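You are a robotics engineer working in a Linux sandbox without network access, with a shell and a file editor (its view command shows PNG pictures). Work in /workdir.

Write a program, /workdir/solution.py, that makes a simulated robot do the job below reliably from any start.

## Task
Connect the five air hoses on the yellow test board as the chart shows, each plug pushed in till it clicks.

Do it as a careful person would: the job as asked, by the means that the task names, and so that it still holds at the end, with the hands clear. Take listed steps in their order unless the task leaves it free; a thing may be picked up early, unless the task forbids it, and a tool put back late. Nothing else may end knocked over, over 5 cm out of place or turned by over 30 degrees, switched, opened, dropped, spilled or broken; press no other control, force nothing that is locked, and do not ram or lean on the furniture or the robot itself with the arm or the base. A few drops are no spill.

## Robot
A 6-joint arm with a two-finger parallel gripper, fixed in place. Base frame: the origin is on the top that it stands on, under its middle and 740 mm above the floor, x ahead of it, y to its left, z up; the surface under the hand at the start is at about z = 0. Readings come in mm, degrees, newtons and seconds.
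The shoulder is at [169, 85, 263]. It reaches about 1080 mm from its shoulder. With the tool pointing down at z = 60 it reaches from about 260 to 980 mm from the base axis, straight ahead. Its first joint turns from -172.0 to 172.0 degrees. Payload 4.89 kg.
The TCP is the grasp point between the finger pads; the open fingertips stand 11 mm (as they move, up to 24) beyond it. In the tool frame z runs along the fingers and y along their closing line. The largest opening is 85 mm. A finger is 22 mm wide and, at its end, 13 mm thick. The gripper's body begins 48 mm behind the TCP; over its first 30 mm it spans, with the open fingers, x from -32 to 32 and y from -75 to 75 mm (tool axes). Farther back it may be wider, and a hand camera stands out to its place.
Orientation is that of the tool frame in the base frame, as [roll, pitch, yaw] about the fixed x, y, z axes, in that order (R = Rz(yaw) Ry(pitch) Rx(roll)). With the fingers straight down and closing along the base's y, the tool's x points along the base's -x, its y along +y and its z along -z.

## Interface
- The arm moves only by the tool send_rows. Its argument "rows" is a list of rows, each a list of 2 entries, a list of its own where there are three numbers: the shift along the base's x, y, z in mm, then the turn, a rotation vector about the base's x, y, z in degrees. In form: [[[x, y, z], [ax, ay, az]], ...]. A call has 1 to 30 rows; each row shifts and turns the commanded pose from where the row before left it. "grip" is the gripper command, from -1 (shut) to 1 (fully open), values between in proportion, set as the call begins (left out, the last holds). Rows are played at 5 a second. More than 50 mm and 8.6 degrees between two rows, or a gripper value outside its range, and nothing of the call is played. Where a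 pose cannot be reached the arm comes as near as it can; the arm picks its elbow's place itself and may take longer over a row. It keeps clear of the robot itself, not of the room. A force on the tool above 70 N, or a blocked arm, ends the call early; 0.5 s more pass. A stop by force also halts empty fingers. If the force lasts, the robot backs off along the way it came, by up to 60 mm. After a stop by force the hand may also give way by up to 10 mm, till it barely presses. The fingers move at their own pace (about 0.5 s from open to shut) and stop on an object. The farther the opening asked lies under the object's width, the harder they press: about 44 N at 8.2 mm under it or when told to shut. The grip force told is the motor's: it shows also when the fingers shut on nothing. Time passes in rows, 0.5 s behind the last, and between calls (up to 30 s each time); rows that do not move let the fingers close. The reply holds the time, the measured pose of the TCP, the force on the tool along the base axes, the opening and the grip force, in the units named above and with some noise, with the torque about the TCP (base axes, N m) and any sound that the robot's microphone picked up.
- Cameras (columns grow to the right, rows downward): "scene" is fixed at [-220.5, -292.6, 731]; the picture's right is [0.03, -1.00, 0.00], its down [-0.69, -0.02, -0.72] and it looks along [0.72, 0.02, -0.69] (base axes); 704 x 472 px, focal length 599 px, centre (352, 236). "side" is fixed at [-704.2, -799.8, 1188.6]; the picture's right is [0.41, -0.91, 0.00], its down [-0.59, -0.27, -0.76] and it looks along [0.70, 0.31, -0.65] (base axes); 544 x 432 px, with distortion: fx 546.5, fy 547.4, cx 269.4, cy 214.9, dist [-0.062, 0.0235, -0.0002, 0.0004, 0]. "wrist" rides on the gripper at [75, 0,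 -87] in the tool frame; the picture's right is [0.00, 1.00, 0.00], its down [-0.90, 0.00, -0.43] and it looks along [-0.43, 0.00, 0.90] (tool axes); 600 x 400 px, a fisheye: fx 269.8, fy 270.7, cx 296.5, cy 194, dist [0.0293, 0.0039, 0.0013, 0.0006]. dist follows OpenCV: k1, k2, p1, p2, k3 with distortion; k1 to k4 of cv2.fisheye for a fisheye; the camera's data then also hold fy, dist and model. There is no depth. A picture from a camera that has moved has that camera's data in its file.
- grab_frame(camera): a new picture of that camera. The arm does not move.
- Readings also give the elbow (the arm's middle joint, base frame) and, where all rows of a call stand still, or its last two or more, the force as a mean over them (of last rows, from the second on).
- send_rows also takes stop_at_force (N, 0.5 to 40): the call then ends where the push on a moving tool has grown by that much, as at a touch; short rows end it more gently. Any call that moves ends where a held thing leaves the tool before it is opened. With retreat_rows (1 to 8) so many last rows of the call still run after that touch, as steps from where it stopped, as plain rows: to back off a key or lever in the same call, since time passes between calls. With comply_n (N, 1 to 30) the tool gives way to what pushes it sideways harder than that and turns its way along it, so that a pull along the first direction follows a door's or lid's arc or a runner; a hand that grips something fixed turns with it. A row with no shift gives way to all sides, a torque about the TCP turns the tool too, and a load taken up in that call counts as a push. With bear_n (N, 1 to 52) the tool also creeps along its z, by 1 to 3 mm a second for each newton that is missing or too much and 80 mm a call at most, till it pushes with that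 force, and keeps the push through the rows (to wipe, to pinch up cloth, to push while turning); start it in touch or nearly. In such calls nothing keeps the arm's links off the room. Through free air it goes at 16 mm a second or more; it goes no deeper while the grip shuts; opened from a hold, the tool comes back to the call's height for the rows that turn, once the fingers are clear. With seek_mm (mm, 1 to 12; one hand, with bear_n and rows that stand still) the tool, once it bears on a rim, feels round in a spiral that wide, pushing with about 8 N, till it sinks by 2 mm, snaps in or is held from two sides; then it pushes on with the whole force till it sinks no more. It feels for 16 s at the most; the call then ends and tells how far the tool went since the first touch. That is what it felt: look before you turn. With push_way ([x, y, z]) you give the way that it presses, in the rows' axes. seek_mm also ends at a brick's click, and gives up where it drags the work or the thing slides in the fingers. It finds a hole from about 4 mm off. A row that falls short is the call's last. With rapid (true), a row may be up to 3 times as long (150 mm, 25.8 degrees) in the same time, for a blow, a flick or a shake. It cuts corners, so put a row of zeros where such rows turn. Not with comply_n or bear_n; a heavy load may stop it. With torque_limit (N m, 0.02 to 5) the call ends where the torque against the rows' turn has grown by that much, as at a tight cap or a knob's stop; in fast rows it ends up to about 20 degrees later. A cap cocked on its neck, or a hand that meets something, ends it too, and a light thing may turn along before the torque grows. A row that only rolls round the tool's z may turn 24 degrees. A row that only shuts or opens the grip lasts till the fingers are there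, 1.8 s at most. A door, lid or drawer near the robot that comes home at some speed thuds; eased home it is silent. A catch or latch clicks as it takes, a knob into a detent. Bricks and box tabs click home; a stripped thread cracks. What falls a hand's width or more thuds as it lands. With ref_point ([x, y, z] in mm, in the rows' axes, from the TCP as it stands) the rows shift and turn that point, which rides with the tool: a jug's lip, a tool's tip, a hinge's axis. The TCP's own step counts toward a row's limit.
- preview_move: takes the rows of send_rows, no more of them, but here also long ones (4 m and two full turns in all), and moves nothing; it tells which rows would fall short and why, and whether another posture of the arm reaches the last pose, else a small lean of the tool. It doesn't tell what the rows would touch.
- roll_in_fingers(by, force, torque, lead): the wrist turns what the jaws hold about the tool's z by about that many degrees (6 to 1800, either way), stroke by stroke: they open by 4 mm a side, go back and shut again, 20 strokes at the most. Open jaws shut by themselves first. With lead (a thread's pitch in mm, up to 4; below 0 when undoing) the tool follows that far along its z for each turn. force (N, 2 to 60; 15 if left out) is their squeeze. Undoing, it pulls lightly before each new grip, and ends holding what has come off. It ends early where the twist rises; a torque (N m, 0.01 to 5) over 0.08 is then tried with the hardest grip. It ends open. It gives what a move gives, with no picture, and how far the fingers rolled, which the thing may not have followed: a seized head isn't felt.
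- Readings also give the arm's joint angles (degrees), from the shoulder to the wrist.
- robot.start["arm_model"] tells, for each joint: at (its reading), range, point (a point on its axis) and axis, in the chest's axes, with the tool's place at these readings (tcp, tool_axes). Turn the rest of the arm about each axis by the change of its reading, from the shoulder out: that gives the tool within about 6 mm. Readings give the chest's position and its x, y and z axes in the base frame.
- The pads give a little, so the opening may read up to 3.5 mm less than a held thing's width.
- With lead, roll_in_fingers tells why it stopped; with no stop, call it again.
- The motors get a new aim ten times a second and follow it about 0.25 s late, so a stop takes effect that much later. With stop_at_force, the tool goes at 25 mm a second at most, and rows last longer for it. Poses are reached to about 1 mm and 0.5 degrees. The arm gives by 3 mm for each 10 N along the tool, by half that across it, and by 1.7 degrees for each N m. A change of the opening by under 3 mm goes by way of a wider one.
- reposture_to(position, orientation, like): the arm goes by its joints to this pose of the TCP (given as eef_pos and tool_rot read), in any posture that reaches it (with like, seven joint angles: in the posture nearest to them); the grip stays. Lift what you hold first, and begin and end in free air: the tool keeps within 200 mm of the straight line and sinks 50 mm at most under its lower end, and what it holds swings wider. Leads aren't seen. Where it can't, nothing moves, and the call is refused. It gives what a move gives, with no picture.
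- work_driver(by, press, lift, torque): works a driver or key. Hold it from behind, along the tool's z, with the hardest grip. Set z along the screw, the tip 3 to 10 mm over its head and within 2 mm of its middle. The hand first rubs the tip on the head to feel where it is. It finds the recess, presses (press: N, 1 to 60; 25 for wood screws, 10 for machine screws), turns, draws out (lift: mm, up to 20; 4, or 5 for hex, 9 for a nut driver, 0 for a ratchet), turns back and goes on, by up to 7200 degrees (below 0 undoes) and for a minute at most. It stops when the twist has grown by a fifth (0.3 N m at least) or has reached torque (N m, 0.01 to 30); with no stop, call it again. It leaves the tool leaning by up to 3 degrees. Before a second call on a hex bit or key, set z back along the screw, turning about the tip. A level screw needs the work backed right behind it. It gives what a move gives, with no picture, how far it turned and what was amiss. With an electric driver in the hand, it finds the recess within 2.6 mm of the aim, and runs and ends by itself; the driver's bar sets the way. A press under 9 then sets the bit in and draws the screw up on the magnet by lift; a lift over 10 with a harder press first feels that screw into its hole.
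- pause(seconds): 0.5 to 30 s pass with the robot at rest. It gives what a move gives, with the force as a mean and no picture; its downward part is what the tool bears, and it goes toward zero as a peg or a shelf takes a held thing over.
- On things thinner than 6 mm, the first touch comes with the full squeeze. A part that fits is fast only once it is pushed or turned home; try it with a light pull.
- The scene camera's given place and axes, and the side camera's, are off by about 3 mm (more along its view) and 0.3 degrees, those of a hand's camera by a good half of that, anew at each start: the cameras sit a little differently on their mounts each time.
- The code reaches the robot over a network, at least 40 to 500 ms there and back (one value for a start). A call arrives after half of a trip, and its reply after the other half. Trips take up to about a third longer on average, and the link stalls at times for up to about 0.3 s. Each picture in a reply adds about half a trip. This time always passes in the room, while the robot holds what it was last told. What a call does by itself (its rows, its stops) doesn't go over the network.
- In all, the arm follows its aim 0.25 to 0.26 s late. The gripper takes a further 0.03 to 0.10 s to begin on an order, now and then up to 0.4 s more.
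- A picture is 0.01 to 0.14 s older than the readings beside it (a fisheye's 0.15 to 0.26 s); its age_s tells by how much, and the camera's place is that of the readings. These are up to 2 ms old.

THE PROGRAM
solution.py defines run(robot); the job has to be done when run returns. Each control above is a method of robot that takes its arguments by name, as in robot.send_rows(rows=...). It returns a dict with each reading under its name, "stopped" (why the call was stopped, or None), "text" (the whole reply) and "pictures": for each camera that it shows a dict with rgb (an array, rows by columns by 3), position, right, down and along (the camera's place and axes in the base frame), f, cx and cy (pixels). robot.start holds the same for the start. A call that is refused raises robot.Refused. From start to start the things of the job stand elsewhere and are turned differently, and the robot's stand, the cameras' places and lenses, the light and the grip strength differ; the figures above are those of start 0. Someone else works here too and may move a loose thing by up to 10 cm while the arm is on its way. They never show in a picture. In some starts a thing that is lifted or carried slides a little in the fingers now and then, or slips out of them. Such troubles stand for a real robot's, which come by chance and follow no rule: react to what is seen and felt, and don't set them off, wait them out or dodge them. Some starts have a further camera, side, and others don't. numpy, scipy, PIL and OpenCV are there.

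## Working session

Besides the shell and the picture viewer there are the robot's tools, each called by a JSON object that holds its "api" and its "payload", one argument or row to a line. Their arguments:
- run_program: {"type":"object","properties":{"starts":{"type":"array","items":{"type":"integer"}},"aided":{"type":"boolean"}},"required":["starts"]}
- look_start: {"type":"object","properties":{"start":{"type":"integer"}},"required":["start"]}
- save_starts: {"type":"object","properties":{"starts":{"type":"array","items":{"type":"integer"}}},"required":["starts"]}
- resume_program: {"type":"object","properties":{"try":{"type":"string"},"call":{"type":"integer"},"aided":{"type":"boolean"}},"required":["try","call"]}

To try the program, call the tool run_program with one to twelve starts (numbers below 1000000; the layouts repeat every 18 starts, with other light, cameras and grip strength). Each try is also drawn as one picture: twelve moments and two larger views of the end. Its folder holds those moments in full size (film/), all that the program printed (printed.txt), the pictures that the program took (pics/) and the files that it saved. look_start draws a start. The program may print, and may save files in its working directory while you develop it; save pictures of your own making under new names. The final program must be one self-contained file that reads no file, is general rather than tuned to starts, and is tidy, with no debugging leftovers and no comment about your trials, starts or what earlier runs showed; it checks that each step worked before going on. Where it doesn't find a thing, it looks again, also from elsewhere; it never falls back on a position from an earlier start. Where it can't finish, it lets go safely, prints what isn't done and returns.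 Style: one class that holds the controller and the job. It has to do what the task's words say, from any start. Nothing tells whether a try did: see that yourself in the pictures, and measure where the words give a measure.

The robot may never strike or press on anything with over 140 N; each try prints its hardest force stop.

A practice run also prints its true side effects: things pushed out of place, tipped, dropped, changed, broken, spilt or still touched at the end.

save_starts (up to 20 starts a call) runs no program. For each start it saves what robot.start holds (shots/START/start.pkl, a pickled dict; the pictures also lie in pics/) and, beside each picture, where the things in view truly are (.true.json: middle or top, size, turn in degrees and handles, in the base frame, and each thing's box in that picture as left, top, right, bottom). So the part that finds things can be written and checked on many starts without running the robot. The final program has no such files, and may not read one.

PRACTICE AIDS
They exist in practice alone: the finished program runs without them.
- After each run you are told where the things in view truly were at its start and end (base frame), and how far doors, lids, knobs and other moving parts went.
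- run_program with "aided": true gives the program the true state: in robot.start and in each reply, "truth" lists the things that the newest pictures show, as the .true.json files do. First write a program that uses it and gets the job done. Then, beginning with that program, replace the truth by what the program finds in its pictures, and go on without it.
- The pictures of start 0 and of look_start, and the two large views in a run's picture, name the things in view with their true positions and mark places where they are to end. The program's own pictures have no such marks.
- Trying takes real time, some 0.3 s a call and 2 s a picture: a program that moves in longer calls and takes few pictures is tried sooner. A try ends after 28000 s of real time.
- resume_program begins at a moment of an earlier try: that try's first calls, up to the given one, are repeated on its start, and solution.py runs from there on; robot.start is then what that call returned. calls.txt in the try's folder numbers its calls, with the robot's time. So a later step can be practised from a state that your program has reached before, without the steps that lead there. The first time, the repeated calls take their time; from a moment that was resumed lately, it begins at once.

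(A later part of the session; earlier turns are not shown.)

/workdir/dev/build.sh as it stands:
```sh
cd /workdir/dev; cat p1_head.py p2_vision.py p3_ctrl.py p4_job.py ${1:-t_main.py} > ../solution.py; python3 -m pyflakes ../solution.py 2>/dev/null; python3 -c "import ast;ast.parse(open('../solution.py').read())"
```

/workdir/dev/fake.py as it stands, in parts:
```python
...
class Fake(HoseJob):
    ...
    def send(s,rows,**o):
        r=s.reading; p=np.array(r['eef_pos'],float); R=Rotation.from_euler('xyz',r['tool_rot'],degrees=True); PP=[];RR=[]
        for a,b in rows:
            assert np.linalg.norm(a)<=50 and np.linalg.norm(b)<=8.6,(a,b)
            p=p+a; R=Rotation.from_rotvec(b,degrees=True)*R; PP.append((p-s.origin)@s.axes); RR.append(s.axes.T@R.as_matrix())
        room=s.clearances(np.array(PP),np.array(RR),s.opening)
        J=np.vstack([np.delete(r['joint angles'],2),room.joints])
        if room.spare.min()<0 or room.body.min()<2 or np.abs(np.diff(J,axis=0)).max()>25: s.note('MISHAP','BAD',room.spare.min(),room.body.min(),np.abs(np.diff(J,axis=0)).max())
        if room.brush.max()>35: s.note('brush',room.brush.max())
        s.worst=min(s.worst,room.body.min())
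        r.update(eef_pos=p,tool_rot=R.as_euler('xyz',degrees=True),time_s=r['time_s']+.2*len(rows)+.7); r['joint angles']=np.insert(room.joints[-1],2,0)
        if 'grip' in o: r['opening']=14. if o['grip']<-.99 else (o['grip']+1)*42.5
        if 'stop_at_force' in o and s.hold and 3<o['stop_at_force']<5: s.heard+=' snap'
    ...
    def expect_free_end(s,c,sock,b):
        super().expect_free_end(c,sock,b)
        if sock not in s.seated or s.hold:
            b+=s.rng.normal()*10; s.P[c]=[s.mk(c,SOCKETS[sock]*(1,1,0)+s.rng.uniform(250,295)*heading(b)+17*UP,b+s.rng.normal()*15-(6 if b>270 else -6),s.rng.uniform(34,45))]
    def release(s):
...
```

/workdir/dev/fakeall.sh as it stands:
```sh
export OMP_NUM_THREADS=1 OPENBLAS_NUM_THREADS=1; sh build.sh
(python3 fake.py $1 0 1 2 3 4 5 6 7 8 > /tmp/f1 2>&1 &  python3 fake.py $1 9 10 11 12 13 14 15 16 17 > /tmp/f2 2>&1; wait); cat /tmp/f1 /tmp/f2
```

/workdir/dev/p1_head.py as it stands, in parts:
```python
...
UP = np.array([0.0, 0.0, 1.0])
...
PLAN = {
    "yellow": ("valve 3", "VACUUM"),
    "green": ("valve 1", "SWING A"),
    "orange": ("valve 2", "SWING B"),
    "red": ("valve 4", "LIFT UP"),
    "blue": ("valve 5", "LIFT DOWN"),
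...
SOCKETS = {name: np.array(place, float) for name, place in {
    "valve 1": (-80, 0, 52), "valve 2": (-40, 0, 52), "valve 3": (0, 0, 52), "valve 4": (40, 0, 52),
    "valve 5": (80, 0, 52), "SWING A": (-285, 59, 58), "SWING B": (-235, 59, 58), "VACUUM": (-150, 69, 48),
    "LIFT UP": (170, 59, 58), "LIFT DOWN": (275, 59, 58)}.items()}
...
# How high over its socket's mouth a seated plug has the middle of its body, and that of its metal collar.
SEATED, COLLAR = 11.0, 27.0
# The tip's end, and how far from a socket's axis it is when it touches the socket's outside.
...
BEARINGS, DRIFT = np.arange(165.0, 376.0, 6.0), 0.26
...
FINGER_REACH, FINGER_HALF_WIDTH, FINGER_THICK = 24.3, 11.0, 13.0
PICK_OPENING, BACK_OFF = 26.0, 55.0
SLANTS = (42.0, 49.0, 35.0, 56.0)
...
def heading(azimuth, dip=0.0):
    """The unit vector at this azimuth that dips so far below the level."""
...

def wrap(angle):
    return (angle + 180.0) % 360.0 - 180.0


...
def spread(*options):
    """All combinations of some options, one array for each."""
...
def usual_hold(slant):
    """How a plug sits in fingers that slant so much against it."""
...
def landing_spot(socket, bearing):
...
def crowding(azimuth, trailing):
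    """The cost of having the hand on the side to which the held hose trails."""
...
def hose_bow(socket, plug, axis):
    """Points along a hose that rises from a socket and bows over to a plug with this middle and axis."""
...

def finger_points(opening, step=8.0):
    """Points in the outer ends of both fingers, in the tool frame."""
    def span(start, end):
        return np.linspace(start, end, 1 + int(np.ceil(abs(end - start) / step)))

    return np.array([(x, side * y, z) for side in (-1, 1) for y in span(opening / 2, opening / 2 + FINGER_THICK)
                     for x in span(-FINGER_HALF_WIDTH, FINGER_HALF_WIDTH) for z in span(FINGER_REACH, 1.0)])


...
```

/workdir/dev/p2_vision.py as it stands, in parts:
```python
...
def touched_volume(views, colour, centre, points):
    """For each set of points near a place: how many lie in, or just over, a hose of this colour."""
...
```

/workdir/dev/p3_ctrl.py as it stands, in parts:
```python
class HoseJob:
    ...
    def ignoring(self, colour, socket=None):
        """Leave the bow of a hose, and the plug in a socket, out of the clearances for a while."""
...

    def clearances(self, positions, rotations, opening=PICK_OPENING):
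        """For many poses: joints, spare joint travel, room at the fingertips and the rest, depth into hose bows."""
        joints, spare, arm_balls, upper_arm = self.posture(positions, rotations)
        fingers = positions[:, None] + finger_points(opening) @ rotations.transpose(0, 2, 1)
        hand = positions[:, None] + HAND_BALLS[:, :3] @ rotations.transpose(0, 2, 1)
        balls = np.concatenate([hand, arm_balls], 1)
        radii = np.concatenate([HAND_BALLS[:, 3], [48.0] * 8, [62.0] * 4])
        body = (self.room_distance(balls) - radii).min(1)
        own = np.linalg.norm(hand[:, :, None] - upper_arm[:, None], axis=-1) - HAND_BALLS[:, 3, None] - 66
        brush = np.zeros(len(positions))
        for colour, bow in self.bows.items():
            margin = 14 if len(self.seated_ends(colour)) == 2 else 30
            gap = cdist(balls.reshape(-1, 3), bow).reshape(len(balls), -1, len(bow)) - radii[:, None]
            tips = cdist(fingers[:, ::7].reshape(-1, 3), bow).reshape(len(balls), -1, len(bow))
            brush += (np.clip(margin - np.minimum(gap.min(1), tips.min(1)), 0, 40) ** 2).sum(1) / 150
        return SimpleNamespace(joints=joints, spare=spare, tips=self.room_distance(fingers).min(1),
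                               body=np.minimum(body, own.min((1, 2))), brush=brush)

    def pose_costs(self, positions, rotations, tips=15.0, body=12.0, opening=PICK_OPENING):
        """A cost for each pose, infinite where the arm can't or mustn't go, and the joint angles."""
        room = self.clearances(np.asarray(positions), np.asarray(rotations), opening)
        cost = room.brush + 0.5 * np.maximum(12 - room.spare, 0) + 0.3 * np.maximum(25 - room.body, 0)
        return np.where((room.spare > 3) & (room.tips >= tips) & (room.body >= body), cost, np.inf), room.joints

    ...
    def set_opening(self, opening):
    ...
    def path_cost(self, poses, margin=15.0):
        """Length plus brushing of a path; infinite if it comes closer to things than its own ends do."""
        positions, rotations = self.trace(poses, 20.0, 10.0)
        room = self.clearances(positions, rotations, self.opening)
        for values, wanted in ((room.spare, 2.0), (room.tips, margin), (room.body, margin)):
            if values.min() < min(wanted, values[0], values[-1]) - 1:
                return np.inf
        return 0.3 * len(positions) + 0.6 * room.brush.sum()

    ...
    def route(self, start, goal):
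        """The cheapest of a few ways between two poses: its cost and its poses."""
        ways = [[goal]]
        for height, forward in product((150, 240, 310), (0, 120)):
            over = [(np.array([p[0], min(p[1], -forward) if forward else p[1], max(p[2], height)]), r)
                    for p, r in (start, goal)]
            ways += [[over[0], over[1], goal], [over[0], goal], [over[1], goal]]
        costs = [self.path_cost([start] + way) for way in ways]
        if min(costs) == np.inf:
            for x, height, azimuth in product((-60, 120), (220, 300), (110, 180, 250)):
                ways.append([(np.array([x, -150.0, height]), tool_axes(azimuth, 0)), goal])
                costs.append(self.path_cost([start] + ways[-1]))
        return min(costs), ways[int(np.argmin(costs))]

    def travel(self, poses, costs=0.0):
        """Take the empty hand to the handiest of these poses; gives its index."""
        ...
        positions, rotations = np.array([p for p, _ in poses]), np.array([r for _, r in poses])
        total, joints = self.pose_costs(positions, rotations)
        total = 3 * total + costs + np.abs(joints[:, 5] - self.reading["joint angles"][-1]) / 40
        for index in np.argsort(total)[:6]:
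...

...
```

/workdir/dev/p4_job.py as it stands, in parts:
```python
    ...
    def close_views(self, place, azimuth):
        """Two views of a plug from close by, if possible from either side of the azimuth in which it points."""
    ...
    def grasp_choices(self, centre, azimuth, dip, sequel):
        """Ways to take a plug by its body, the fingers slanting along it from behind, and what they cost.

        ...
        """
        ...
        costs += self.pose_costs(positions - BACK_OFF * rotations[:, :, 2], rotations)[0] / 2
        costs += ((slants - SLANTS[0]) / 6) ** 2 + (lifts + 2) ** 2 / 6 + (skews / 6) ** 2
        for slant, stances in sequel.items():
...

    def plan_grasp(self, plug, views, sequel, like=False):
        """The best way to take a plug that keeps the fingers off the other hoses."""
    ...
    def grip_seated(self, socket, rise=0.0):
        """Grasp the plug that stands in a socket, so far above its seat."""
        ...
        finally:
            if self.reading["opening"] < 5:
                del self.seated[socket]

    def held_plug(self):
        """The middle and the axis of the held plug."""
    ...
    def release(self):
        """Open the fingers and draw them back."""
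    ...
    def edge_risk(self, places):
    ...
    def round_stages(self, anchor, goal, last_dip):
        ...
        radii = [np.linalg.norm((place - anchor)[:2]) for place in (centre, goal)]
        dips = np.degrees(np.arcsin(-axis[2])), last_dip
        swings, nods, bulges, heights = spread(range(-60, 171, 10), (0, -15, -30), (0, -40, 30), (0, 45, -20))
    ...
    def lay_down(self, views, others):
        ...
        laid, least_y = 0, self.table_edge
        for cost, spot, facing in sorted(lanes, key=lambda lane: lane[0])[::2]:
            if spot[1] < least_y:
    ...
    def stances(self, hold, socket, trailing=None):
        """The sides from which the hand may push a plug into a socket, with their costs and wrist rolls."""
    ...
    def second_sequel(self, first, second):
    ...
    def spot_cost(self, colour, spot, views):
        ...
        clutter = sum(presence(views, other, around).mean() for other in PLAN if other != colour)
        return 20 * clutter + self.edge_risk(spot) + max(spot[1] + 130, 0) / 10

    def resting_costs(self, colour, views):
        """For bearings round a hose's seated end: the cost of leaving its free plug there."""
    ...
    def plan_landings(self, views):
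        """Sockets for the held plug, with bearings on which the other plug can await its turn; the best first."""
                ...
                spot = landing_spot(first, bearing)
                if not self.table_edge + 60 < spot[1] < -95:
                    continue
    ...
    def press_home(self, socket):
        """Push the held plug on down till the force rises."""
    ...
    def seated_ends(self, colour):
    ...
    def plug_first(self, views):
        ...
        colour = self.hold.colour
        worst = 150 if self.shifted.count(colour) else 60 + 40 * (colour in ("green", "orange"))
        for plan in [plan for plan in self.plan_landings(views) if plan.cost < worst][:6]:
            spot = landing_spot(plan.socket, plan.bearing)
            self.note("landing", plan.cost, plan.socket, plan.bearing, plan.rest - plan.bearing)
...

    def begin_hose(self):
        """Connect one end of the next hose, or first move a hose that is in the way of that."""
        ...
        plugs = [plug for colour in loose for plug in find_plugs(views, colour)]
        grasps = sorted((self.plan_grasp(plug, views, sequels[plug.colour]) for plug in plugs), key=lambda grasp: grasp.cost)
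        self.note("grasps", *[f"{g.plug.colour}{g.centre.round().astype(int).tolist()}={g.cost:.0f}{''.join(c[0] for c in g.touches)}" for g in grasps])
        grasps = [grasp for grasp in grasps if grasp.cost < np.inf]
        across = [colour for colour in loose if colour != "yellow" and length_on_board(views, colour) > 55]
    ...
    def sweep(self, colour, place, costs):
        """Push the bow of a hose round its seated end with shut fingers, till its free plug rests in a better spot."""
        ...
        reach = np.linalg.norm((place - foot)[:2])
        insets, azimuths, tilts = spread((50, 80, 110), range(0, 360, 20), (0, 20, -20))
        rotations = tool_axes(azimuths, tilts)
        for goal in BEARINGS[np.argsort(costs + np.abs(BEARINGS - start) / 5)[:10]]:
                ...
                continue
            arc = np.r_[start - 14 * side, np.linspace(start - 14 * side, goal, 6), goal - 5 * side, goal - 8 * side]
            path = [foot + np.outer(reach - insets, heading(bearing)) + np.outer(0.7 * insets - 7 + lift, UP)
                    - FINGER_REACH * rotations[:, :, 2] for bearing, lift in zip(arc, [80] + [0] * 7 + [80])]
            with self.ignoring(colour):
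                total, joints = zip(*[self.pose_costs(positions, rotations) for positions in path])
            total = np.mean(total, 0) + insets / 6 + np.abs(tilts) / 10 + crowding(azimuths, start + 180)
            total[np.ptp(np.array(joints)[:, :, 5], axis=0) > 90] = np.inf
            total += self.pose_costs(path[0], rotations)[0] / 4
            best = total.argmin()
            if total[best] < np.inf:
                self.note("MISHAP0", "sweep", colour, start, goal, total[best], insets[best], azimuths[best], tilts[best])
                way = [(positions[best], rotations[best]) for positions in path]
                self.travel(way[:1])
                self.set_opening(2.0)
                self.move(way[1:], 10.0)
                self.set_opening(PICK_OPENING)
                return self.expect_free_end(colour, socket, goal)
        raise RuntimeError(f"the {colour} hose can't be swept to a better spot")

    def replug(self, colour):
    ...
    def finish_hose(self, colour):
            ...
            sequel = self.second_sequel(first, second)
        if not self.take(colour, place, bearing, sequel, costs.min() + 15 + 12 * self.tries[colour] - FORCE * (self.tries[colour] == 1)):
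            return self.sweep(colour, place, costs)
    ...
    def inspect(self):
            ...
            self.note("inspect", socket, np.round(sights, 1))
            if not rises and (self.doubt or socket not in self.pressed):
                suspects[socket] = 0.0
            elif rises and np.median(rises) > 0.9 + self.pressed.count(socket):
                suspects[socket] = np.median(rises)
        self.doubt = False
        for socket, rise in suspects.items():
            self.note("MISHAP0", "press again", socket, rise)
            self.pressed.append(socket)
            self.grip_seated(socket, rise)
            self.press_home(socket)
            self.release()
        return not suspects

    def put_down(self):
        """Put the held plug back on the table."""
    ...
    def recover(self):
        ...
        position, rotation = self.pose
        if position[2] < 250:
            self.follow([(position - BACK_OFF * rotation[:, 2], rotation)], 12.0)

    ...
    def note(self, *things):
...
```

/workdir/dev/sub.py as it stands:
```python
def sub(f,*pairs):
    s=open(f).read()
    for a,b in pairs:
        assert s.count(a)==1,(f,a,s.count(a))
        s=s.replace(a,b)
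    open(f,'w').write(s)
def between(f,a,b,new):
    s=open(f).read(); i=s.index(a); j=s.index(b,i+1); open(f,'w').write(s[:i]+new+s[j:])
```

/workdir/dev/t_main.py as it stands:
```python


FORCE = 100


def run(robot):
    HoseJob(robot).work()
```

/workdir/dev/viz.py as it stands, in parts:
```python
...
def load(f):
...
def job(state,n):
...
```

View /tmp/a.png

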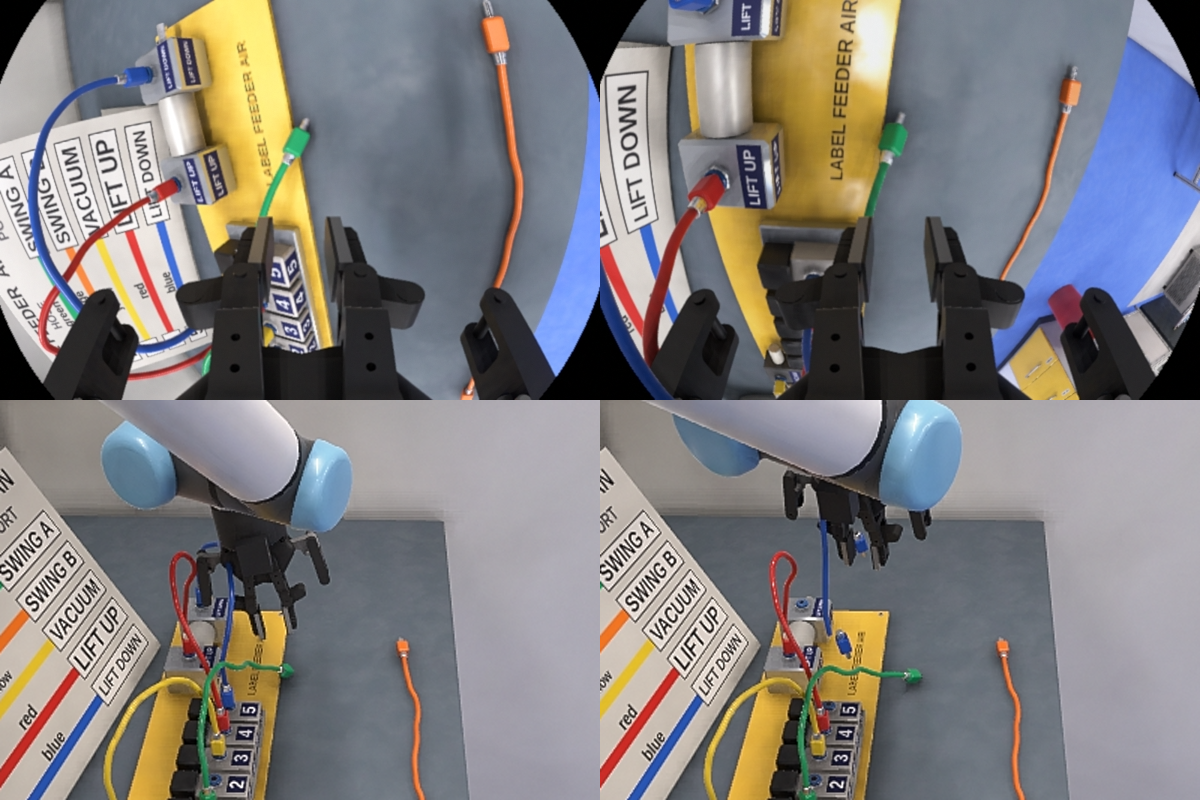

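```bash
cd /workdir/dev; cat > /tmp/d4.py <<'E'
import sys; sys.path.insert(0,'/workdir/dev')
from viz import *
t,s=load(glob.glob('/workdir/runs/018_start0/k0737*')[0]); j=job(s,0)
p=t.plug
with j.ignoring('green'):
    seq=j.second_sequel('valve 1','SWING A')
    costs,P,R,A=j.grasp_choices(p.centre,*p.angles[:2],seq)
    sl,li,sk=spread(SLANTS, (-2, 0, 1, 1.5, 2, 3, 4.5, 6), (0, 8, -8, 16, -16, 24, -24))
    room=j.clearances(P,R)
    for i in np.argsort(costs)[:6]: print(costs[i].round(1),sl[i],li[i],sk[i],room.tips[i].round(1),room.body[i].round(1),room.spare[i].round(1),room.joints[i].round())
    for i in np.nonzero((sl==49)&(sk==sk[np.argmin(costs)]))[0]: print(costs[i].round(1),sl[i],li[i],sk[i],room.tips[i].round(1),room.body[i].round(1),room.spare[i].round(1))
    g=j.plan_grasp(p,t.views,seq,like=True); print(g.cost,g.touches,g.without)
    fingers = P[:, None] + finger_points(PICK_OPENING, 3.0) @ R.transpose(0, 2, 1)
    for o in PLAN: print(o,touched_volume(t.views,o,p.centre,fingers)[np.argsort(costs)[:6]])
E
python3 /tmp/d4.py; grep "land\|sweep\|dear\|inspect\|MISHAP\|CHOSE\|lane\| grasp \|feel" ../runs/018_start4/log.txt | cut -c1-150
```

```text
34.7 49.0 0.0 8.0 3.7 17.5 10.7 [-29.  42. 101. 146.  89. 164.]
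35.0 49.0 -2.0 8.0 2.1 16.1 10.7 [-29.  42. 101. 146.  89. 164.]
35.1 49.0 1.0 8.0 4.5 18.2 10.7 [-29.  42. 101. 146.  89. 164.]
35.5 49.0 1.5 8.0 4.9 18.6 10.6 [-29.  42. 101. 146.  89. 164.]
35.9 49.0 2.0 8.0 5.3 18.9 10.6 [-29.  42. 100. 146.  89. 164.]
37.1 49.0 3.0 8.0 6.1 19.6 10.6 [-29.  42. 100. 145.  89. 164.]
35.0 49.0 -2.0 8.0 2.1 16.1 10.7
34.7 49.0 0.0 8.0 3.7 17.5 10.7
35.1 49.0 1.0 8.0 4.5 18.2 10.7
35.5 49.0 1.5 8.0 4.9 18.6 10.6
35.9 49.0 2.0 8.0 5.3 18.9 10.6
37.1 49.0 3.0 8.0 6.1 19.6 10.6
39.4 49.0 4.5 8.0 7.3 20.7 10.6
42.6 49.0 6.0 8.0 8.5 21.8 10.6
39.41601473450349 {} {'yellow': np.float64(39.41601473450349), 'orange': np.float64(39.41601473450349), 'red': np.float64(39.41601473450349), 'blue': np.float64(34.72780536266865)}
yellow [0 0 0 0 0 0]
green [0 0 0 0 0 0]
orange [0 0 0 0 0 0]
red [0 0 0 0 0 0]
blue [11 17  9  6  5  5]
[35] CHOSE green aside ['red']
[52] grasp 2.07 {}
[59] lane 9.38 [151.28, -161.54, 4.0] 170
[91] CHOSE red  ['red']
[105] grasp 4.51 {}
[112] landing 6.56 valve 4 315.0 5.2
[142] feel 1 True -0.43
[144] MISHAP0 heard ['thud']
[167] landed [-13.98, 6.81, 18.0] 319.35 249.93
[175] dear 3.61 -72.53 {}
[175] MISHAP0 sweep red 319.35 303.0 8.33 50.0 20.0 0.0
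[208] landed [21.21, 40.07, 18.0] 312.26 246.15
[220] grasp 1.83 {}
[243] feel 1 True -0.51
[277] CHOSE blue  []
[290] grasp 2.67 {}
[297] landing 42.93 valve 5 205.0 -19.5
[332] feel 1 True 0.44
[356] landed [41.11, -95.05, 18.0] 208.41 253.16
[364] dear 13.58 -67.13 {}
[364] MISHAP0 sweep blue 208.41 225.0 8.33 50.0 220.0 0.0
[381] landed [-73.02, 60.47, 18.0] 205.98 289.68
[392] grasp 29.07 {'yellow': 32, 'green': 19}
[422] feel 1 True 1.78
[447] CHOSE yellow  []
[466] grasp 10.85 {}
[473] landing 4.04 valve 3 315.0 14.3
[509] feel 1 True 0.25
[529] landed [-48.36, -50.52, 18.0] 314.01 258.35
[538] dear 1.99 -72.51 {}
[538] MISHAP0 sweep yellow 314.01 327.0 8.33 50.0 20.0 0.0
[562] landed [49.99, 59.72, 18.0] 342.74 285.09
[582] grasp 0.49 {}
[612] feel 1 True 1.24
[640] CHOSE green  []
[655] grasp 2.04 {}
[662] landing 7.61 valve 1 305.0 23.4
[696] feel 1 True -0.04
[715] landed [-56.14, -60.2, 18.0] 310.43 261.49
[724] dear 13.9 -72.74 {'orange': 15}
[724] MISHAP0 sweep green 310.43 327.0 8.33 50.0 20.0 0.0
[748] landed [-20.43, -26.99, 18.0] 319.67 264.72
[768] grasp 11.31 {'orange': 12}
[798] feel 1 True 2.08
[821] CHOSE orange  []
[840] grasp 5.4 {}
[847] landing 41.25 valve 2 315.0 31.2
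[884] feel 1 True 1.42
[902] landed [11.84, 7.73, 18.0] 348.35 274.84
[917] dear 7.51 -69.24 {}
[917] MISHAP0 sweep orange 348.35 327.0 28.78 110.0 340.0 -20.0
[944] landed [-1.8, -1.48, 18.0] 326.52 264.3
[956] grasp 3.76 {}
[984] feel 1 True 1.18
[1009] inspect valve 4 [[-0.4, 0.9], [-0.2, 0.9], [-0.2, 0.9], [0.0, 0.9]]
[1009] inspect LIFT UP [[0.1, 0.8], [-0.4, 0.9]]
[1009] inspect valve 5 [[-0.1, 0.9], [-0.2, 0.9], [-0.4, 0.8], [-1.1, 0.8]]
[1009] inspect LIFT DOWN [[-0.9, 0.8]]
[1009] inspect valve 3 [[-0.2, 0.9], [0.2, 0.9], [-0.0, 0.9]]
[1009] inspect VACUUM [[0.0, 0.8], [0.7, 0.9]]
[1009] inspect valve 1 [[-0.3, 0.9], [0.3, 0.7], [-0.6, 0.9], [-1.0, 0.8]]
[1009] inspect SWING A [[-0.4, 0.9], [-0.2, 0.8]]
[1009] inspect valve 2 [[-0.4, 0.8], [-0.4, 0.8], [-0.4, 0.9]]
[1009] inspect SWING B [[-0.6, 0.8], [-0.7, 0.8]]
```

```bash
cd /workdir/dev; cat > /tmp/e3.py <<'E'
import sys; sys.path.insert(0,'/workdir/dev')
from sub import *
sub('p1_head.py',("SEATED, COLLAR = 11.0, 27.0","SEATED, COLLAR = 11.0, 26.7"),
("def finger_points(",'''def hose_curtain(bow):
    """Points in and under a bow, where the hand could hook it, and how far the hose may stray from each."""
    top = bow[1::2]
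    points = np.concatenate([top - drop * UP for drop in (0, 35, 70)])
    stray = np.tile(0.15 * np.maximum(top[:, 2] - 90, 0), 3)
    wanted = (points[:, 2] > 85) | (np.arange(len(points)) < len(top))
    return points[wanted], stray[wanted]


def finger_points('''))
sub('p3_ctrl.py',
("    def clearances(self, positions, rotations, opening=PICK_OPENING):","    def clearances(self, positions, rotations, opening=PICK_OPENING, slack=0.0):"),
("""            margin = 14 if len(self.seated_ends(colour)) == 2 else 30
            gap = cdist(balls.reshape(-1, 3), bow).reshape(len(balls), -1, len(bow)) - radii[:, None]
            tips = cdist(fingers[:, ::7].reshape(-1, 3), bow).reshape(len(balls), -1, len(bow))
            brush += (np.clip(margin - np.minimum(gap.min(1), tips.min(1)), 0, 40) ** 2).sum(1) / 150
""","""            curtain, stray = hose_curtain(bow)
            margin = slack + stray + (10 if len(self.seated_ends(colour)) == 2 else 18)
            gap = cdist(balls.reshape(-1, 3), curtain).reshape(len(balls), -1, len(curtain)) - radii[:, None]
            tips = cdist(fingers[:, ::7].reshape(-1, 3), curtain).reshape(len(balls), -1, len(curtain))
            brush += (np.clip(margin - np.minimum(gap.min(1), tips.min(1)), 0, 50) ** 2).sum(1) / 120
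"""),
("body=12.0, opening=PICK_OPENING):","body=12.0, opening=PICK_OPENING, slack=0.0):"),
("np.asarray(rotations), opening)","np.asarray(rotations), opening, slack)"),
("room = self.clearances(positions, rotations, self.opening)","room = self.clearances(positions, rotations, self.opening, margin)"),
("0.3 * len(positions) + 0.6 * room.brush.sum()","0.3 * len(positions) + 0.5 * room.brush.sum()"),
("""        total, joints = self.pose_costs(positions, rotations)
        total = 3 * total""","""        total, joints = self.pose_costs(positions, rotations, slack=15.0)
        total = 2 * total"""),
("for height, forward in product((150, 240, 310), (0, 120)):","for height, forward in product((150, 240, 310), (0, 140)):"))
f='p4_job.py'
sub(f,("(lifts + 2) ** 2 / 6 + (skews / 6) ** 2","(lifts + 2) ** 2 / 6 + 3 * np.maximum(lifts - 3, 0) ** 2\n        costs += (skews / 6) ** 2"),
("        if position[2] < 250:\n","        if position[2] < 100:\n"),
("if not self.table_edge + 60 < spot[1] < -95:","if not self.table_edge + 55 < spot[1] < -95:"),
("return 20 * clutter + self.edge_risk(spot) + max(spot[1] + 130, 0) / 10","return 20 * clutter + self.edge_risk(spot) + max(spot[1] + 140, 0) / 6"),
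("""        insets, azimuths, tilts = spread((50, 80, 110), range(0, 360, 20), (0, 20, -20))
""","""        insets, leads, azimuths, tilts = spread((50, 80, 110), (14, 9), range(0, 360, 20), (0, 20, -20))
"""),
("""            arc = np.r_[start - 14 * side, np.linspace(start - 14 * side, goal, 6), goal - 5 * side, goal - 8 * side]
            path = [foot + np.outer(reach - insets, heading(bearing)) + np.outer(0.7 * insets - 7 + lift, UP)
                    - FINGER_REACH * rotations[:, :, 2] for bearing, lift in zip(arc, [80] + [0] * 7 + [80])]
            with self.ignoring(colour):
                total, joints = zip(*[self.pose_costs(positions, rotations) for positions in path])
            total = np.mean(total, 0) + insets / 6 + np.abs(tilts) / 10 + crowding(azimuths, start + 180)
""","""            first, last = start - leads * side, goal + side * (4 * self.tries[colour] - 6)
            arc = [first + part * (last - first) for part in (0, 0, 0.25, 0.5, 0.75, 1, 0.8, 0.8)]
            path = [foot + (reach - insets)[:, None] * heading(bearings) + np.outer(0.7 * insets - 7 + lift, UP)
                    - FINGER_REACH * rotations[:, :, 2] for bearings, lift in zip(arc, (90, 0, 0, 0, 0, 0, 0, 90))]
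            with self.ignoring(colour):
                total, joints = zip(*[self.pose_costs(positions, rotations, tips=5.0) for positions in path])
            total = np.max(total, 0) + insets / 6 - leads + np.abs(tilts) / 10 + crowding(azimuths, start + 180)
"""),
("            if total[best] < np.inf:\n                self.note(\"MISHAP0\", \"sweep\", colour, start, goal, total[best], insets[best], azimuths[best], tilts[best])",
 "            if total[best] < 60:\n                self.note(\"MISHAP0\", \"sweep\", colour, start, goal, total[best], insets[best], leads[best], azimuths[best], tilts[best])"),
("""                self.travel(way[:1])
                self.set_opening(2.0)
""","""                self.travel([(way[0][0] + 10 * UP, way[0][1])])
                self.set_opening(2.0)
"""),
("""            if not rises and (self.doubt or socket not in self.pressed):
                suspects[socket] = 0.0
""","""            if not rises and self.pressed.count(socket) < 1 + self.doubt:
                suspects[socket] = 0.0
"""),
("""        self.doubt = False
        for socket, rise in suspects.items():
            self.note("MISHAP0", "press again", socket, rise)
            self.pressed.append(socket)
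            self.grip_seated(socket, rise)
            self.press_home(socket)
            self.release()
        return not suspects
""","""        for socket, rise in suspects.items():
            self.note("MISHAP0", "press again", socket, rise)
            self.pressed.append(socket)
            self.grip_seated(socket, rise)
            self.press_home(socket)
            self.release()
        self.doubt = False
        return not suspects
"""),
("""            if self.reading["opening"] < 5:
                del self.seated[socket]
""","""            if self.reading["opening"] < 5:
                del self.seated[socket]
                self.pressed = [other for other in self.pressed if other != socket]
"""),
(" - FORCE * (self.tries[colour] == 1)):","):"))
sub('t_main.py',("FORCE = 100\n\n\n",""))
sub('fake.py',("room.brush.max()>35","room.brush.max()>45"))
E
python3 /tmp/e3.py && sh build.sh && cat > /tmp/d5.py <<'E'
import sys; sys.path.insert(0,'/workdir/dev')
from fake import *
t,s=load(glob.glob('/workdir/runs/018_start0/k0667*')[0])
j=Fake(0,0,True); vars(j).update(s); j.reading=dict(s['reading'])
P=np.array([188.3,-55.5,15.1])
print([v.position.round() for v in j.close_views(P,348)])
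c=j.resting_costs('green',[]); print(dict(zip(BEARINGS.astype(int).tolist(),c.round().astype(int).tolist())))
j.sweep('green',P,c)
E
python3 /tmp/d5.py; time sh fakeall.sh 1
```

```text
[array([ 218., -154.,  190.]), array([305., -34., 190.])]
{165: 155, 171: 150, 177: 146, 183: 141, 189: 136, 195: 132, 201: 128, 207: 123, 213: 120, 219: 120, 225: 120, 231: 120, 237: 121, 243: 122, 249: 122, 255: 123, 261: 123, 267: 123, 273: 122, 279: 116, 285: 97, 291: 71, 297: 50, 303: 40, 309: 35, 315: 32, 321: 30, 327: 28, 333: 31, 339: 37, 345: 49, 351: 70, 357: 100, 363: 128, 369: 146, 375: 154}
0[672] MISHAP0 sweep green 348.3 327.0 5.1 50.0 9.0 300.0 -20.0
Still running in the background as job /tmp/bash_jobs.1000/c3af330c4948 (pid 2939).
```

```bash
cat /tmp/bash_jobs.1000/c3af330c4948/stdout | cut -c1-150 | tail -n +4; cat /tmp/bash_jobs.1000/c3af330c4948/stderr
```

```text
0[623] SEATED 10 True setbacks 0 e 3:4 e 4:3 e 1:38 e 2:100 OWN:47
1[549] MISHAP the orange hose can't be swept to a better spot
1[561] MISHAP the orange hose can't be swept to a better spot
1[573] MISHAP the orange hose can't be swept to a better spot
1[585] MISHAP the orange hose can't be swept to a better spot
1[597] MISHAP the orange hose can't be swept to a better spot
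1[609] MISHAP the orange hose can't be swept to a better spot
1[615] MISHAP0 replug orange
1[630] MISHAP0 regrasp [134, 140, 144]
1[722] MISHAP0 sweep orange 342.5 309.0 -3.1 50.0 14.0 280.0 -20.0
1[752] MISHAP0 sweep orange 312.6 297.0 -5.7 50.0 14.0 0.0 0.0
1[842] SEATED 10 True setbacks 6 e 3:4 e 4:3 OWN:44 e 1:39 e 2:100 e 2:124
2[582] SEATED 10 True setbacks 0 e 3:6 e 4:7 OWN:44 e 1:49 e 2:71
3[593] SEATED 10 True setbacks 0 e 3:5 e 4:6 OWN:45 e 1:37 e 2:67
4[585] SEATED 10 True setbacks 0 e 4:4 e 5:51 e 3:3 e 1:8 e 2:60
5[575] SEATED 10 True setbacks 0 e 4:4 OWN:45 e 3:5 e 1:37 e 2:67
6[595] SEATED 10 True setbacks 0 e 3:5 e 4:6 OWN:46 e 1:35 e 2:67
7[576] SEATED 10 True setbacks 0 e 3:5 e 4:6 OWN:46 e 1:34 e 2:67
8[437] MISHAP BAD 9.2 1.1 0.3
8[441] MISHAP BAD 9.2 1.1 0.0
8[592] SEATED 10 True setbacks 0 e 4:4 OWN:44 e 3:6 e 1:42 e 2:69
/workdir/solution.py:1077: RuntimeWarning: invalid value encountered in arcsin
  first_dip = np.degrees(np.arcsin(-axis[2]))
9[426] MISHAP0 sweep green 327.4 315.0 -5.7 50.0 14.0 260.0 0.0
9[593] MISHAP0 sweep orange 348.9 309.0 1.4 50.0 9.0 280.0 -20.0
9[679] SEATED 10 True setbacks 0 e 3:4 e 4:3 OWN:44 e 1:39 e 2:100
10[255] MISHAP0 regrasp [66, 84, 86]
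10[350] MISHAP the red hose can't be swept to a better spot
10[360] MISHAP the red hose can't be swept to a better spot
10[440] MISHAP0 regrasp [90, 117, 129]
10[535] MISHAP the blue hose can't be swept to a better spot
10[546] MISHAP the blue hose can't be swept to a better spot
10[556] MISHAP the blue hose can't be swept to a better spot
10[567] MISHAP the blue hose can't be swept to a better spot
10[578] MISHAP the blue hose can't be swept to a better spot
10[588] MISHAP the blue hose can't be swept to a better spot
10[594] SEATED 7 False setbacks 8 e 3:5 e 1:8 e 4:66 e 5:90
11[243] MISHAP0 regrasp [65, 83, 84]
11[402] MISHAP0 regrasp [86, 114, 122]
11[500] MISHAP the blue hose can't be swept to a better spot
11[511] MISHAP the blue hose can't be swept to a better spot
11[522] MISHAP the blue hose can't be swept to a better spot
11[534] MISHAP the blue hose can't be swept to a better spot
11[709] SEATED 10 True setbacks 4 e 3:5 e 1:9 e 4:65 e 5:86 e 2:70
12[183] MISHAP0 sweep red 181.3 213.0 3.8 80.0 14.0 240.0 -20.0
12[590] SEATED 10 True setbacks 0 e 3:4 e 4:50 e 5:51 e 1:8 e 2:61
13[442] MISHAP BAD 8.3 0.8 0.3
13[446] MISHAP BAD 8.3 0.8 0.0
13[581] SEATED 10 True setbacks 0 e 3:5 e 4:6 OWN:44 e 1:40 e 2:68
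14[450] MISHAP BAD 8.9 1.6 0.3
14[454] MISHAP BAD 8.9 1.6 0.0
14[588] SEATED 10 True setbacks 0 e 3:6 e 4:6 OWN:44 e 1:42 e 2:69
15[606] SEATED 10 True setbacks 0 e 3:5 e 4:6 OWN:44 e 1:38 e 2:68
16[241] MISHAP0 regrasp [65, 83, 85]
16[396] MISHAP0 regrasp [87, 115, 124]
16[491] MISHAP the blue hose can't be swept to a better spot
16[503] MISHAP the blue hose can't be swept to a better spot
16[514] MISHAP the blue hose can't be swept to a better spot
16[526] MISHAP the blue hose can't be swept to a better spot
16[537] MISHAP the blue hose can't be swept to a better spot
16[549] MISHAP the blue hose can't be swept to a better spot
16[553] MISHAP0 replug blue
16[569] steer fails at 1 20
16[569] steer fails at 1 20
16[569] steer fails at 1 20
16[569] steer fails at 1 20
16[569] MISHAP0 regrasp [116, 124, 127]
16[569] steer fails at 1 18
16[569] steer fails at 1 18
16[569] steer fails at 1 18
16[569] steer fails at 1 18
16[569] steer fails at 1 18
16[569] steer fails at 1 18
16[569] steer fails at 1 18
16[569] steer fails at 1 18
16[569] steer fails at 1 18
16[569] steer fails at 1 18
16[569] steer fails at 1 18
16[569] steer fails at 1 18
16[569] steer fails at 1 18
16[569] steer fails at 1 18
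16[569] steer fails at 1 18
16[569] steer fails at 1 18
16[569] steer fails at 1 18
16[569] steer fails at 1 18
16[569] steer fails at 1 18
16[569] steer fails at 1 18
16[569] steer fails at 1 18
16[569] steer fails at 1 18
16[569] steer fails at 1 18
16[569] steer fails at 1 18
16[569] steer fails at 1 18
16[569] steer fails at 1 18
16[569] steer fails at 1 18
16[569] steer fails at 1 18
16[569] steer fails at 1 18
16[569] steer fails at 1 18
16[569] MISHAP no room to lay the hose down
16[570] steer fails at 1 18
16[570] steer fails at 1 18
16[570] steer fails at 1 18
16[570] steer fails at 1 18
16[570] steer fails at 1 18
16[570] steer fails at 1 18
16[570] steer fails at 1 18
16[570] steer fails at 1 18
16[570] steer fails at 1 18
16[570] steer fails at 1 18
16[570] steer fails at 1 18
16[570] steer fails at 1 18
16[570] steer fails at 1 18
16[570] steer fails at 1 18
16[570] steer fails at 1 18
16[570] steer fails at 1 18
16[570] steer fails at 1 18
16[570] steer fails at 1 18
16[570] steer fails at 1 18
16[570] steer fails at 1 18
16[570] steer fails at 1 18
16[570] steer fails at 1 18
16[570] steer fails at 1 18
16[570] steer fails at 1 18
16[570] steer fails at 1 18
16[570] steer fails at 1 18
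16[570] steer fails at 1 18
16[570] steer fails at 1 18
16[570] steer fails at 1 18
16[570] steer fails at 1 18
A hose could not be put down as planned: no room to lay the hose down
16[698] brush 105.0
16[702] brush 125.3
16[704] brush 129.6
16[706] brush 115.2
16[708] brush 133.2
16[709] brush 102.0
16[757] MISHAP0 sweep blue 325.1 291.0 1.3 80.0 14.0 20.0 20.0
16[846] SEATED 10 True setbacks 7 e 3:5 e 1:8 e 4:65 e 5:87 e 5:116 e 5:124 e 5:127 e 5:127 e 2:70 e 5:122
17[279] MISHAP BAD 5.4 -2.3 0.1
17[283] MISHAP BAD 5.4 -2.3 0.0
17[591] SEATED 10 True setbacks 0 e 3:6 e 1:40 e 4:16 OWN:44 e 2:69

real	10m58.429s
user	19m27.293s
sys	0m10.775s
```

```bash
cd /workdir/dev; cat > o12.py <<'E'
from fake import *
n=int(sys.argv[1]); colour=sys.argv[2]; done=sys.argv[3].split(',')
j=Fake(n,0,False)
for c in done:
    if c in PLAN:
        for s in PLAN[c]: j.seated[s]=c
        j.bows[c]=hose_bow(PLAN[c][0],SOCKETS[PLAN[c][1]]+SEATED*UP,-UP)
j.hold=usual_hold(float(sys.argv[4]) if len(sys.argv)>4 else 42.); j.hold.colour=colour
for first,second in (PLAN[colour],PLAN[colour][::-1]):
    sequel=j.second_sequel(first,second)
    st=j.stances(j.hold,first)
    print(first,'stances',' '.join(f'{a:.0f}:{c:.0f}' for a,c in zip(st.azimuths[::2],st.costs[::2]) if c<120))
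    for sl in SLANTS[:3]: print('  second',second,sl,' '.join(f'{a:.0f}:{c:.0f}' for a,c in zip(sequel[sl].azimuths[::2],sequel[sl].costs[::2]) if c<120))
    print('  grasp',' '.join(f"{b}:{j.grasp_choices(landing_spot(first,b)+18*UP,b,42.,sequel)[0].min():.0f}" for b in range(185,356,10)))
print([(round(p.cost),p.socket,int(p.bearing),int(p.azimuth),round(p.rest)) for p in j.plan_landings([])[:8]])
E
for a in "10 blue yellow,red" "10 red yellow,green" "3 blue yellow,red" "1 orange yellow,red,blue,green" "3 orange yellow,red,blue,green"; do echo "== $a"; python3 o12.py $a; done
```

```text
== 10 blue yellow,red
valve 5 stances 270:6 280:4 290:2
  second LIFT DOWN 42.0 210:104 220:38 230:22 240:19
  second LIFT DOWN 49.0 220:42 240:16
  second LIFT DOWN 35.0 210:68 220:36 230:21
  grasp 185:19 195:17 205:17 215:17 225:17 235:17 245:17 255:17 265:17 275:17 285:17 295:22 305:43 315:inf 325:inf 335:inf 345:inf 355:inf
LIFT DOWN stances 210:78 220:18 230:8 240:11
  second valve 5 42.0 270:6 280:4 290:2
  second valve 5 49.0 260:7 270:4 280:2
  second valve 5 35.0 270:7 280:5 290:3 300:4
  grasp 185:inf 195:inf 205:inf 215:4 225:2 235:2 245:2 255:31 265:inf 275:inf 285:inf 295:inf 305:inf 315:inf 325:inf 335:inf 345:inf 355:inf
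[(76, 'valve 5', 205, 290, 180), (117, 'valve 5', 245, 290, 210), (127, 'valve 5', 235, 290, 202), (141, 'valve 5', 225, 280, 192), (154, 'LIFT DOWN', 235, 220, 278), (157, 'valve 5', 295, 265, 334), (159, 'valve 5', 305, 265, 341), (159, 'LIFT DOWN', 225, 220, 270)]
== 10 red yellow,green
valve 4 stances 270:5 280:3 290:1 300:1
  second LIFT UP 42.0 210:99 220:30 230:19 240:13 250:8 260:5 270:2
  second LIFT UP 49.0 210:101 220:31 230:20 240:13 250:9 260:5 270:2
  second LIFT UP 35.0 210:86 220:37 230:20 240:13 250:8 260:5 270:2
  grasp 185:23 195:2 205:2 215:2 225:2 235:2 245:2 255:2 265:2 275:2 285:2 295:2 305:3 315:7 325:inf 335:inf 345:inf 355:inf
LIFT UP stances 210:68 220:6 230:1 240:1 250:0 260:0 270:0
  second valve 4 42.0 270:5 280:3 290:1 300:1
  second valve 4 49.0 260:6 270:3 280:2 290:1
  second valve 4 35.0 270:6 280:4 290:3 300:1 310:2
  grasp 185:inf 195:inf 205:inf 215:4 225:1 235:1 245:1 255:1 265:1 275:5 285:inf 295:inf 305:inf 315:inf 325:inf 335:inf 345:inf 355:inf
[(66, 'valve 4', 205, 305, 184), (86, 'LIFT UP', 245, 220, 285), (87, 'LIFT UP', 255, 220, 293), (91, 'LIFT UP', 265, 220, 300), (93, 'LIFT UP', 235, 220, 278), (100, 'valve 4', 245, 295, 211), (102, 'valve 4', 295, 305, 251), (104, 'LIFT UP', 275, 220, 308)]
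== 3 blue yellow,red
valve 5 stances 270:6 280:4 290:2 300:1 310:1 320:6 330:24 370:112
  second LIFT DOWN 42.0 220:48 230:24 240:15 250:9 260:3 270:1 280:0 290:0 300:1
  second LIFT DOWN 49.0 220:55 240:15 250:9 260:3 270:1 280:1 290:1 300:2
  second LIFT DOWN 35.0 210:74 220:43 230:24 240:13 250:9 260:4 270:1 280:0 290:0 300:1 310:1
  grasp 185:2 195:0 205:0 215:0 225:0 235:0 245:0 255:0 265:0 275:0 285:0 295:0 305:0 315:0 325:1 335:2 345:7 355:11
LIFT DOWN stances 210:104 220:29 230:10 240:6 250:4 260:0 270:0 280:0 290:0 300:1
  second valve 5 42.0 270:6 280:4 290:2 300:1 310:3 320:10 330:31
  second valve 5 49.0 260:7 270:4 280:2 290:1 300:2 310:3 320:10 330:28 370:119
  second valve 5 35.0 270:7 280:5 290:3 300:2 310:4 320:15 330:41
  grasp 185:inf 195:inf 205:inf 215:4 225:1 235:1 245:1 255:1 265:1 275:1 285:1 295:1 305:1 315:4 325:inf 335:inf 345:inf 355:inf
[(45, 'LIFT DOWN', 275, 230, 310), (48, 'LIFT DOWN', 285, 230, 318), (53, 'LIFT DOWN', 265, 225, 301), (55, 'LIFT DOWN', 295, 230, 325), (57, 'valve 5', 315, 265, 349), (58, 'valve 5', 305, 265, 341), (60, 'valve 5', 325, 265, 356), (64, 'valve 5', 335, 265, 364)]
== 1 orange yellow,red,blue,green
valve 2 stances 270:5
  second SWING B 42.0 260:33
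  second SWING B 49.0 
  second SWING B 35.0 270:77
  grasp 185:inf 195:inf 205:45 215:34 225:33 235:33 245:33 255:33 265:33 275:33 285:33 295:34 305:35 315:38 325:42 335:48 345:71 355:257
SWING B stances 260:33
  second valve 2 42.0 270:5
  second valve 2 49.0 260:6 270:4 280:7
  second valve 2 35.0 270:7
  grasp 185:inf 195:inf 205:inf 215:inf 225:inf 235:38 245:11 255:7 265:7 275:8 285:11 295:13 305:15 315:18 325:25 335:inf 345:inf 355:inf
[(116, 'valve 2', 305, 265, 341), (117, 'valve 2', 295, 265, 334), (119, 'valve 2', 315, 265, 349), (127, 'valve 2', 325, 265, 356), (134, 'valve 2', 335, 265, 364), (139, 'SWING B', 295, 260, 333), (142, 'SWING B', 305, 260, 340), (152, 'SWING B', 315, 260, 348)]
== 3 orange yellow,red,blue,green
valve 2 stances 270:5
  second SWING B 42.0 270:43 280:47 290:61 300:88
  second SWING B 49.0 270:22 280:28 290:46 300:73 310:111
  second SWING B 35.0 280:81 290:85 300:108
  grasp 185:inf 195:inf 205:108 215:59 225:22 235:18 245:18 255:18 265:18 275:18 285:18 295:18 305:18 315:18 325:20 335:22 345:26 355:38
SWING B stances 270:42 280:45 290:56 300:79 310:110
  second valve 2 42.0 270:5
  second valve 2 49.0 260:6 270:4 280:7
  second valve 2 35.0 270:7
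  grasp 185:inf 195:inf 205:inf 215:inf 225:inf 235:inf 245:inf 255:22 265:10 275:6 285:5 295:5 305:5 315:7 325:8 335:inf 345:inf 355:inf
[(83, 'valve 2', 305, 265, 341), (84, 'valve 2', 315, 265, 349), (87, 'valve 2', 295, 265, 334), (92, 'valve 2', 325, 265, 356), (98, 'valve 2', 335, 265, 364), (152, 'SWING B', 295, 270, 335), (214, 'valve 2', 245, 275, 206), (244, 'valve 2', 235, 275, 199)]
```

```bash
cd /workdir/dev; cat > /tmp/e4.py <<'E'
import sys; sys.path.insert(0,'/workdir/dev')
from sub import *
sub('p1_head.py',("def wrap(",'''def dip_of(v):
    return np.degrees(np.arctan2(-v[2], np.hypot(v[0], v[1])))


def wrap('''))
f='p4_job.py'
sub(f,("first_dip = np.degrees(np.arcsin(-axis[2]))","first_dip = dip_of(axis)"),
("dips = np.degrees(np.arcsin(-axis[2])), last_dip","dips = dip_of(axis), last_dip"),
("""        worst = 150 if self.shifted.count(colour) else 60 + 40 * (colour in ("green", "orange"))
        for plan in [plan for plan in self.plan_landings(views) if plan.cost < worst][:6]:
""","""        for plan in [plan for plan in self.plan_landings(views) if plan.cost < 220][:8]:
"""),
("""        raise RuntimeError(f"the {colour} hose can't be swept to a better spot")
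""","""        self.tries[colour] += 2
        raise RuntimeError(f"the {colour} hose can't be swept to a better spot")
"""),
("""        grasps = sorted((self.plan_grasp(plug, views, sequels[plug.colour]) for plug in plugs), key=lambda grasp: grasp.cost)
""","""        grasps = sorted((self.plan_grasp(plug, views, sequels[plug.colour]) for plug in plugs),
                        key=lambda grasp: grasp.cost - self.urgency(grasp.plug.colour))
"""),
("    def begin_hose(",'''    def urgency(self, colour):
        """A hose that ends at the limit of the arm's reach should come early, while there is most room."""
        far_socket = self.origin + self.axes @ SOCKETS[PLAN[colour][1]]
        return max(np.linalg.norm((far_socket - self.arm.pivot)[:2]) - 770, 0) / 4

    def begin_hose('''),
("for cost, spot, facing in sorted(lanes, key=lambda lane: lane[0])[::2]:","for cost, spot, facing in sorted(lanes, key=lambda lane: lane[0])[:60:3]:"),
)
sub('fake.py',("b+=s.rng.normal()*10; s.P","b=np.clip(b+s.rng.normal()*12,190,352); s.P"))
E
python3 /tmp/e4.py && sh build.sh; export OMP_NUM_THREADS=1 OPENBLAS_NUM_THREADS=1; (python3 fake.py 1 10 16 > /tmp/f1 2>&1 &  python3 fake.py 1 11 1 > /tmp/f2 2>&1; wait); cat /tmp/f1 /tmp/f2 | cut -c1-150 | uniq | head -50
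```

```text
10[582] SEATED 10 True setbacks 0 e 4:13 e 5:75 e 3:5 e 1:8 e 2:72
16[564] SEATED 10 True setbacks 0 e 4:11 e 5:72 e 3:5 e 1:9 e 2:70
11[570] SEATED 10 True setbacks 0 e 4:10 e 5:70 e 3:5 e 1:8 e 2:70
1[552] MISHAP0 sweep orange 352.0 309.0 7.8 50.0 9.0 280.0 -20.0
1[634] SEATED 10 True setbacks 0 e 3:4 e 4:3 OWN:44 e 1:39 e 2:100
```

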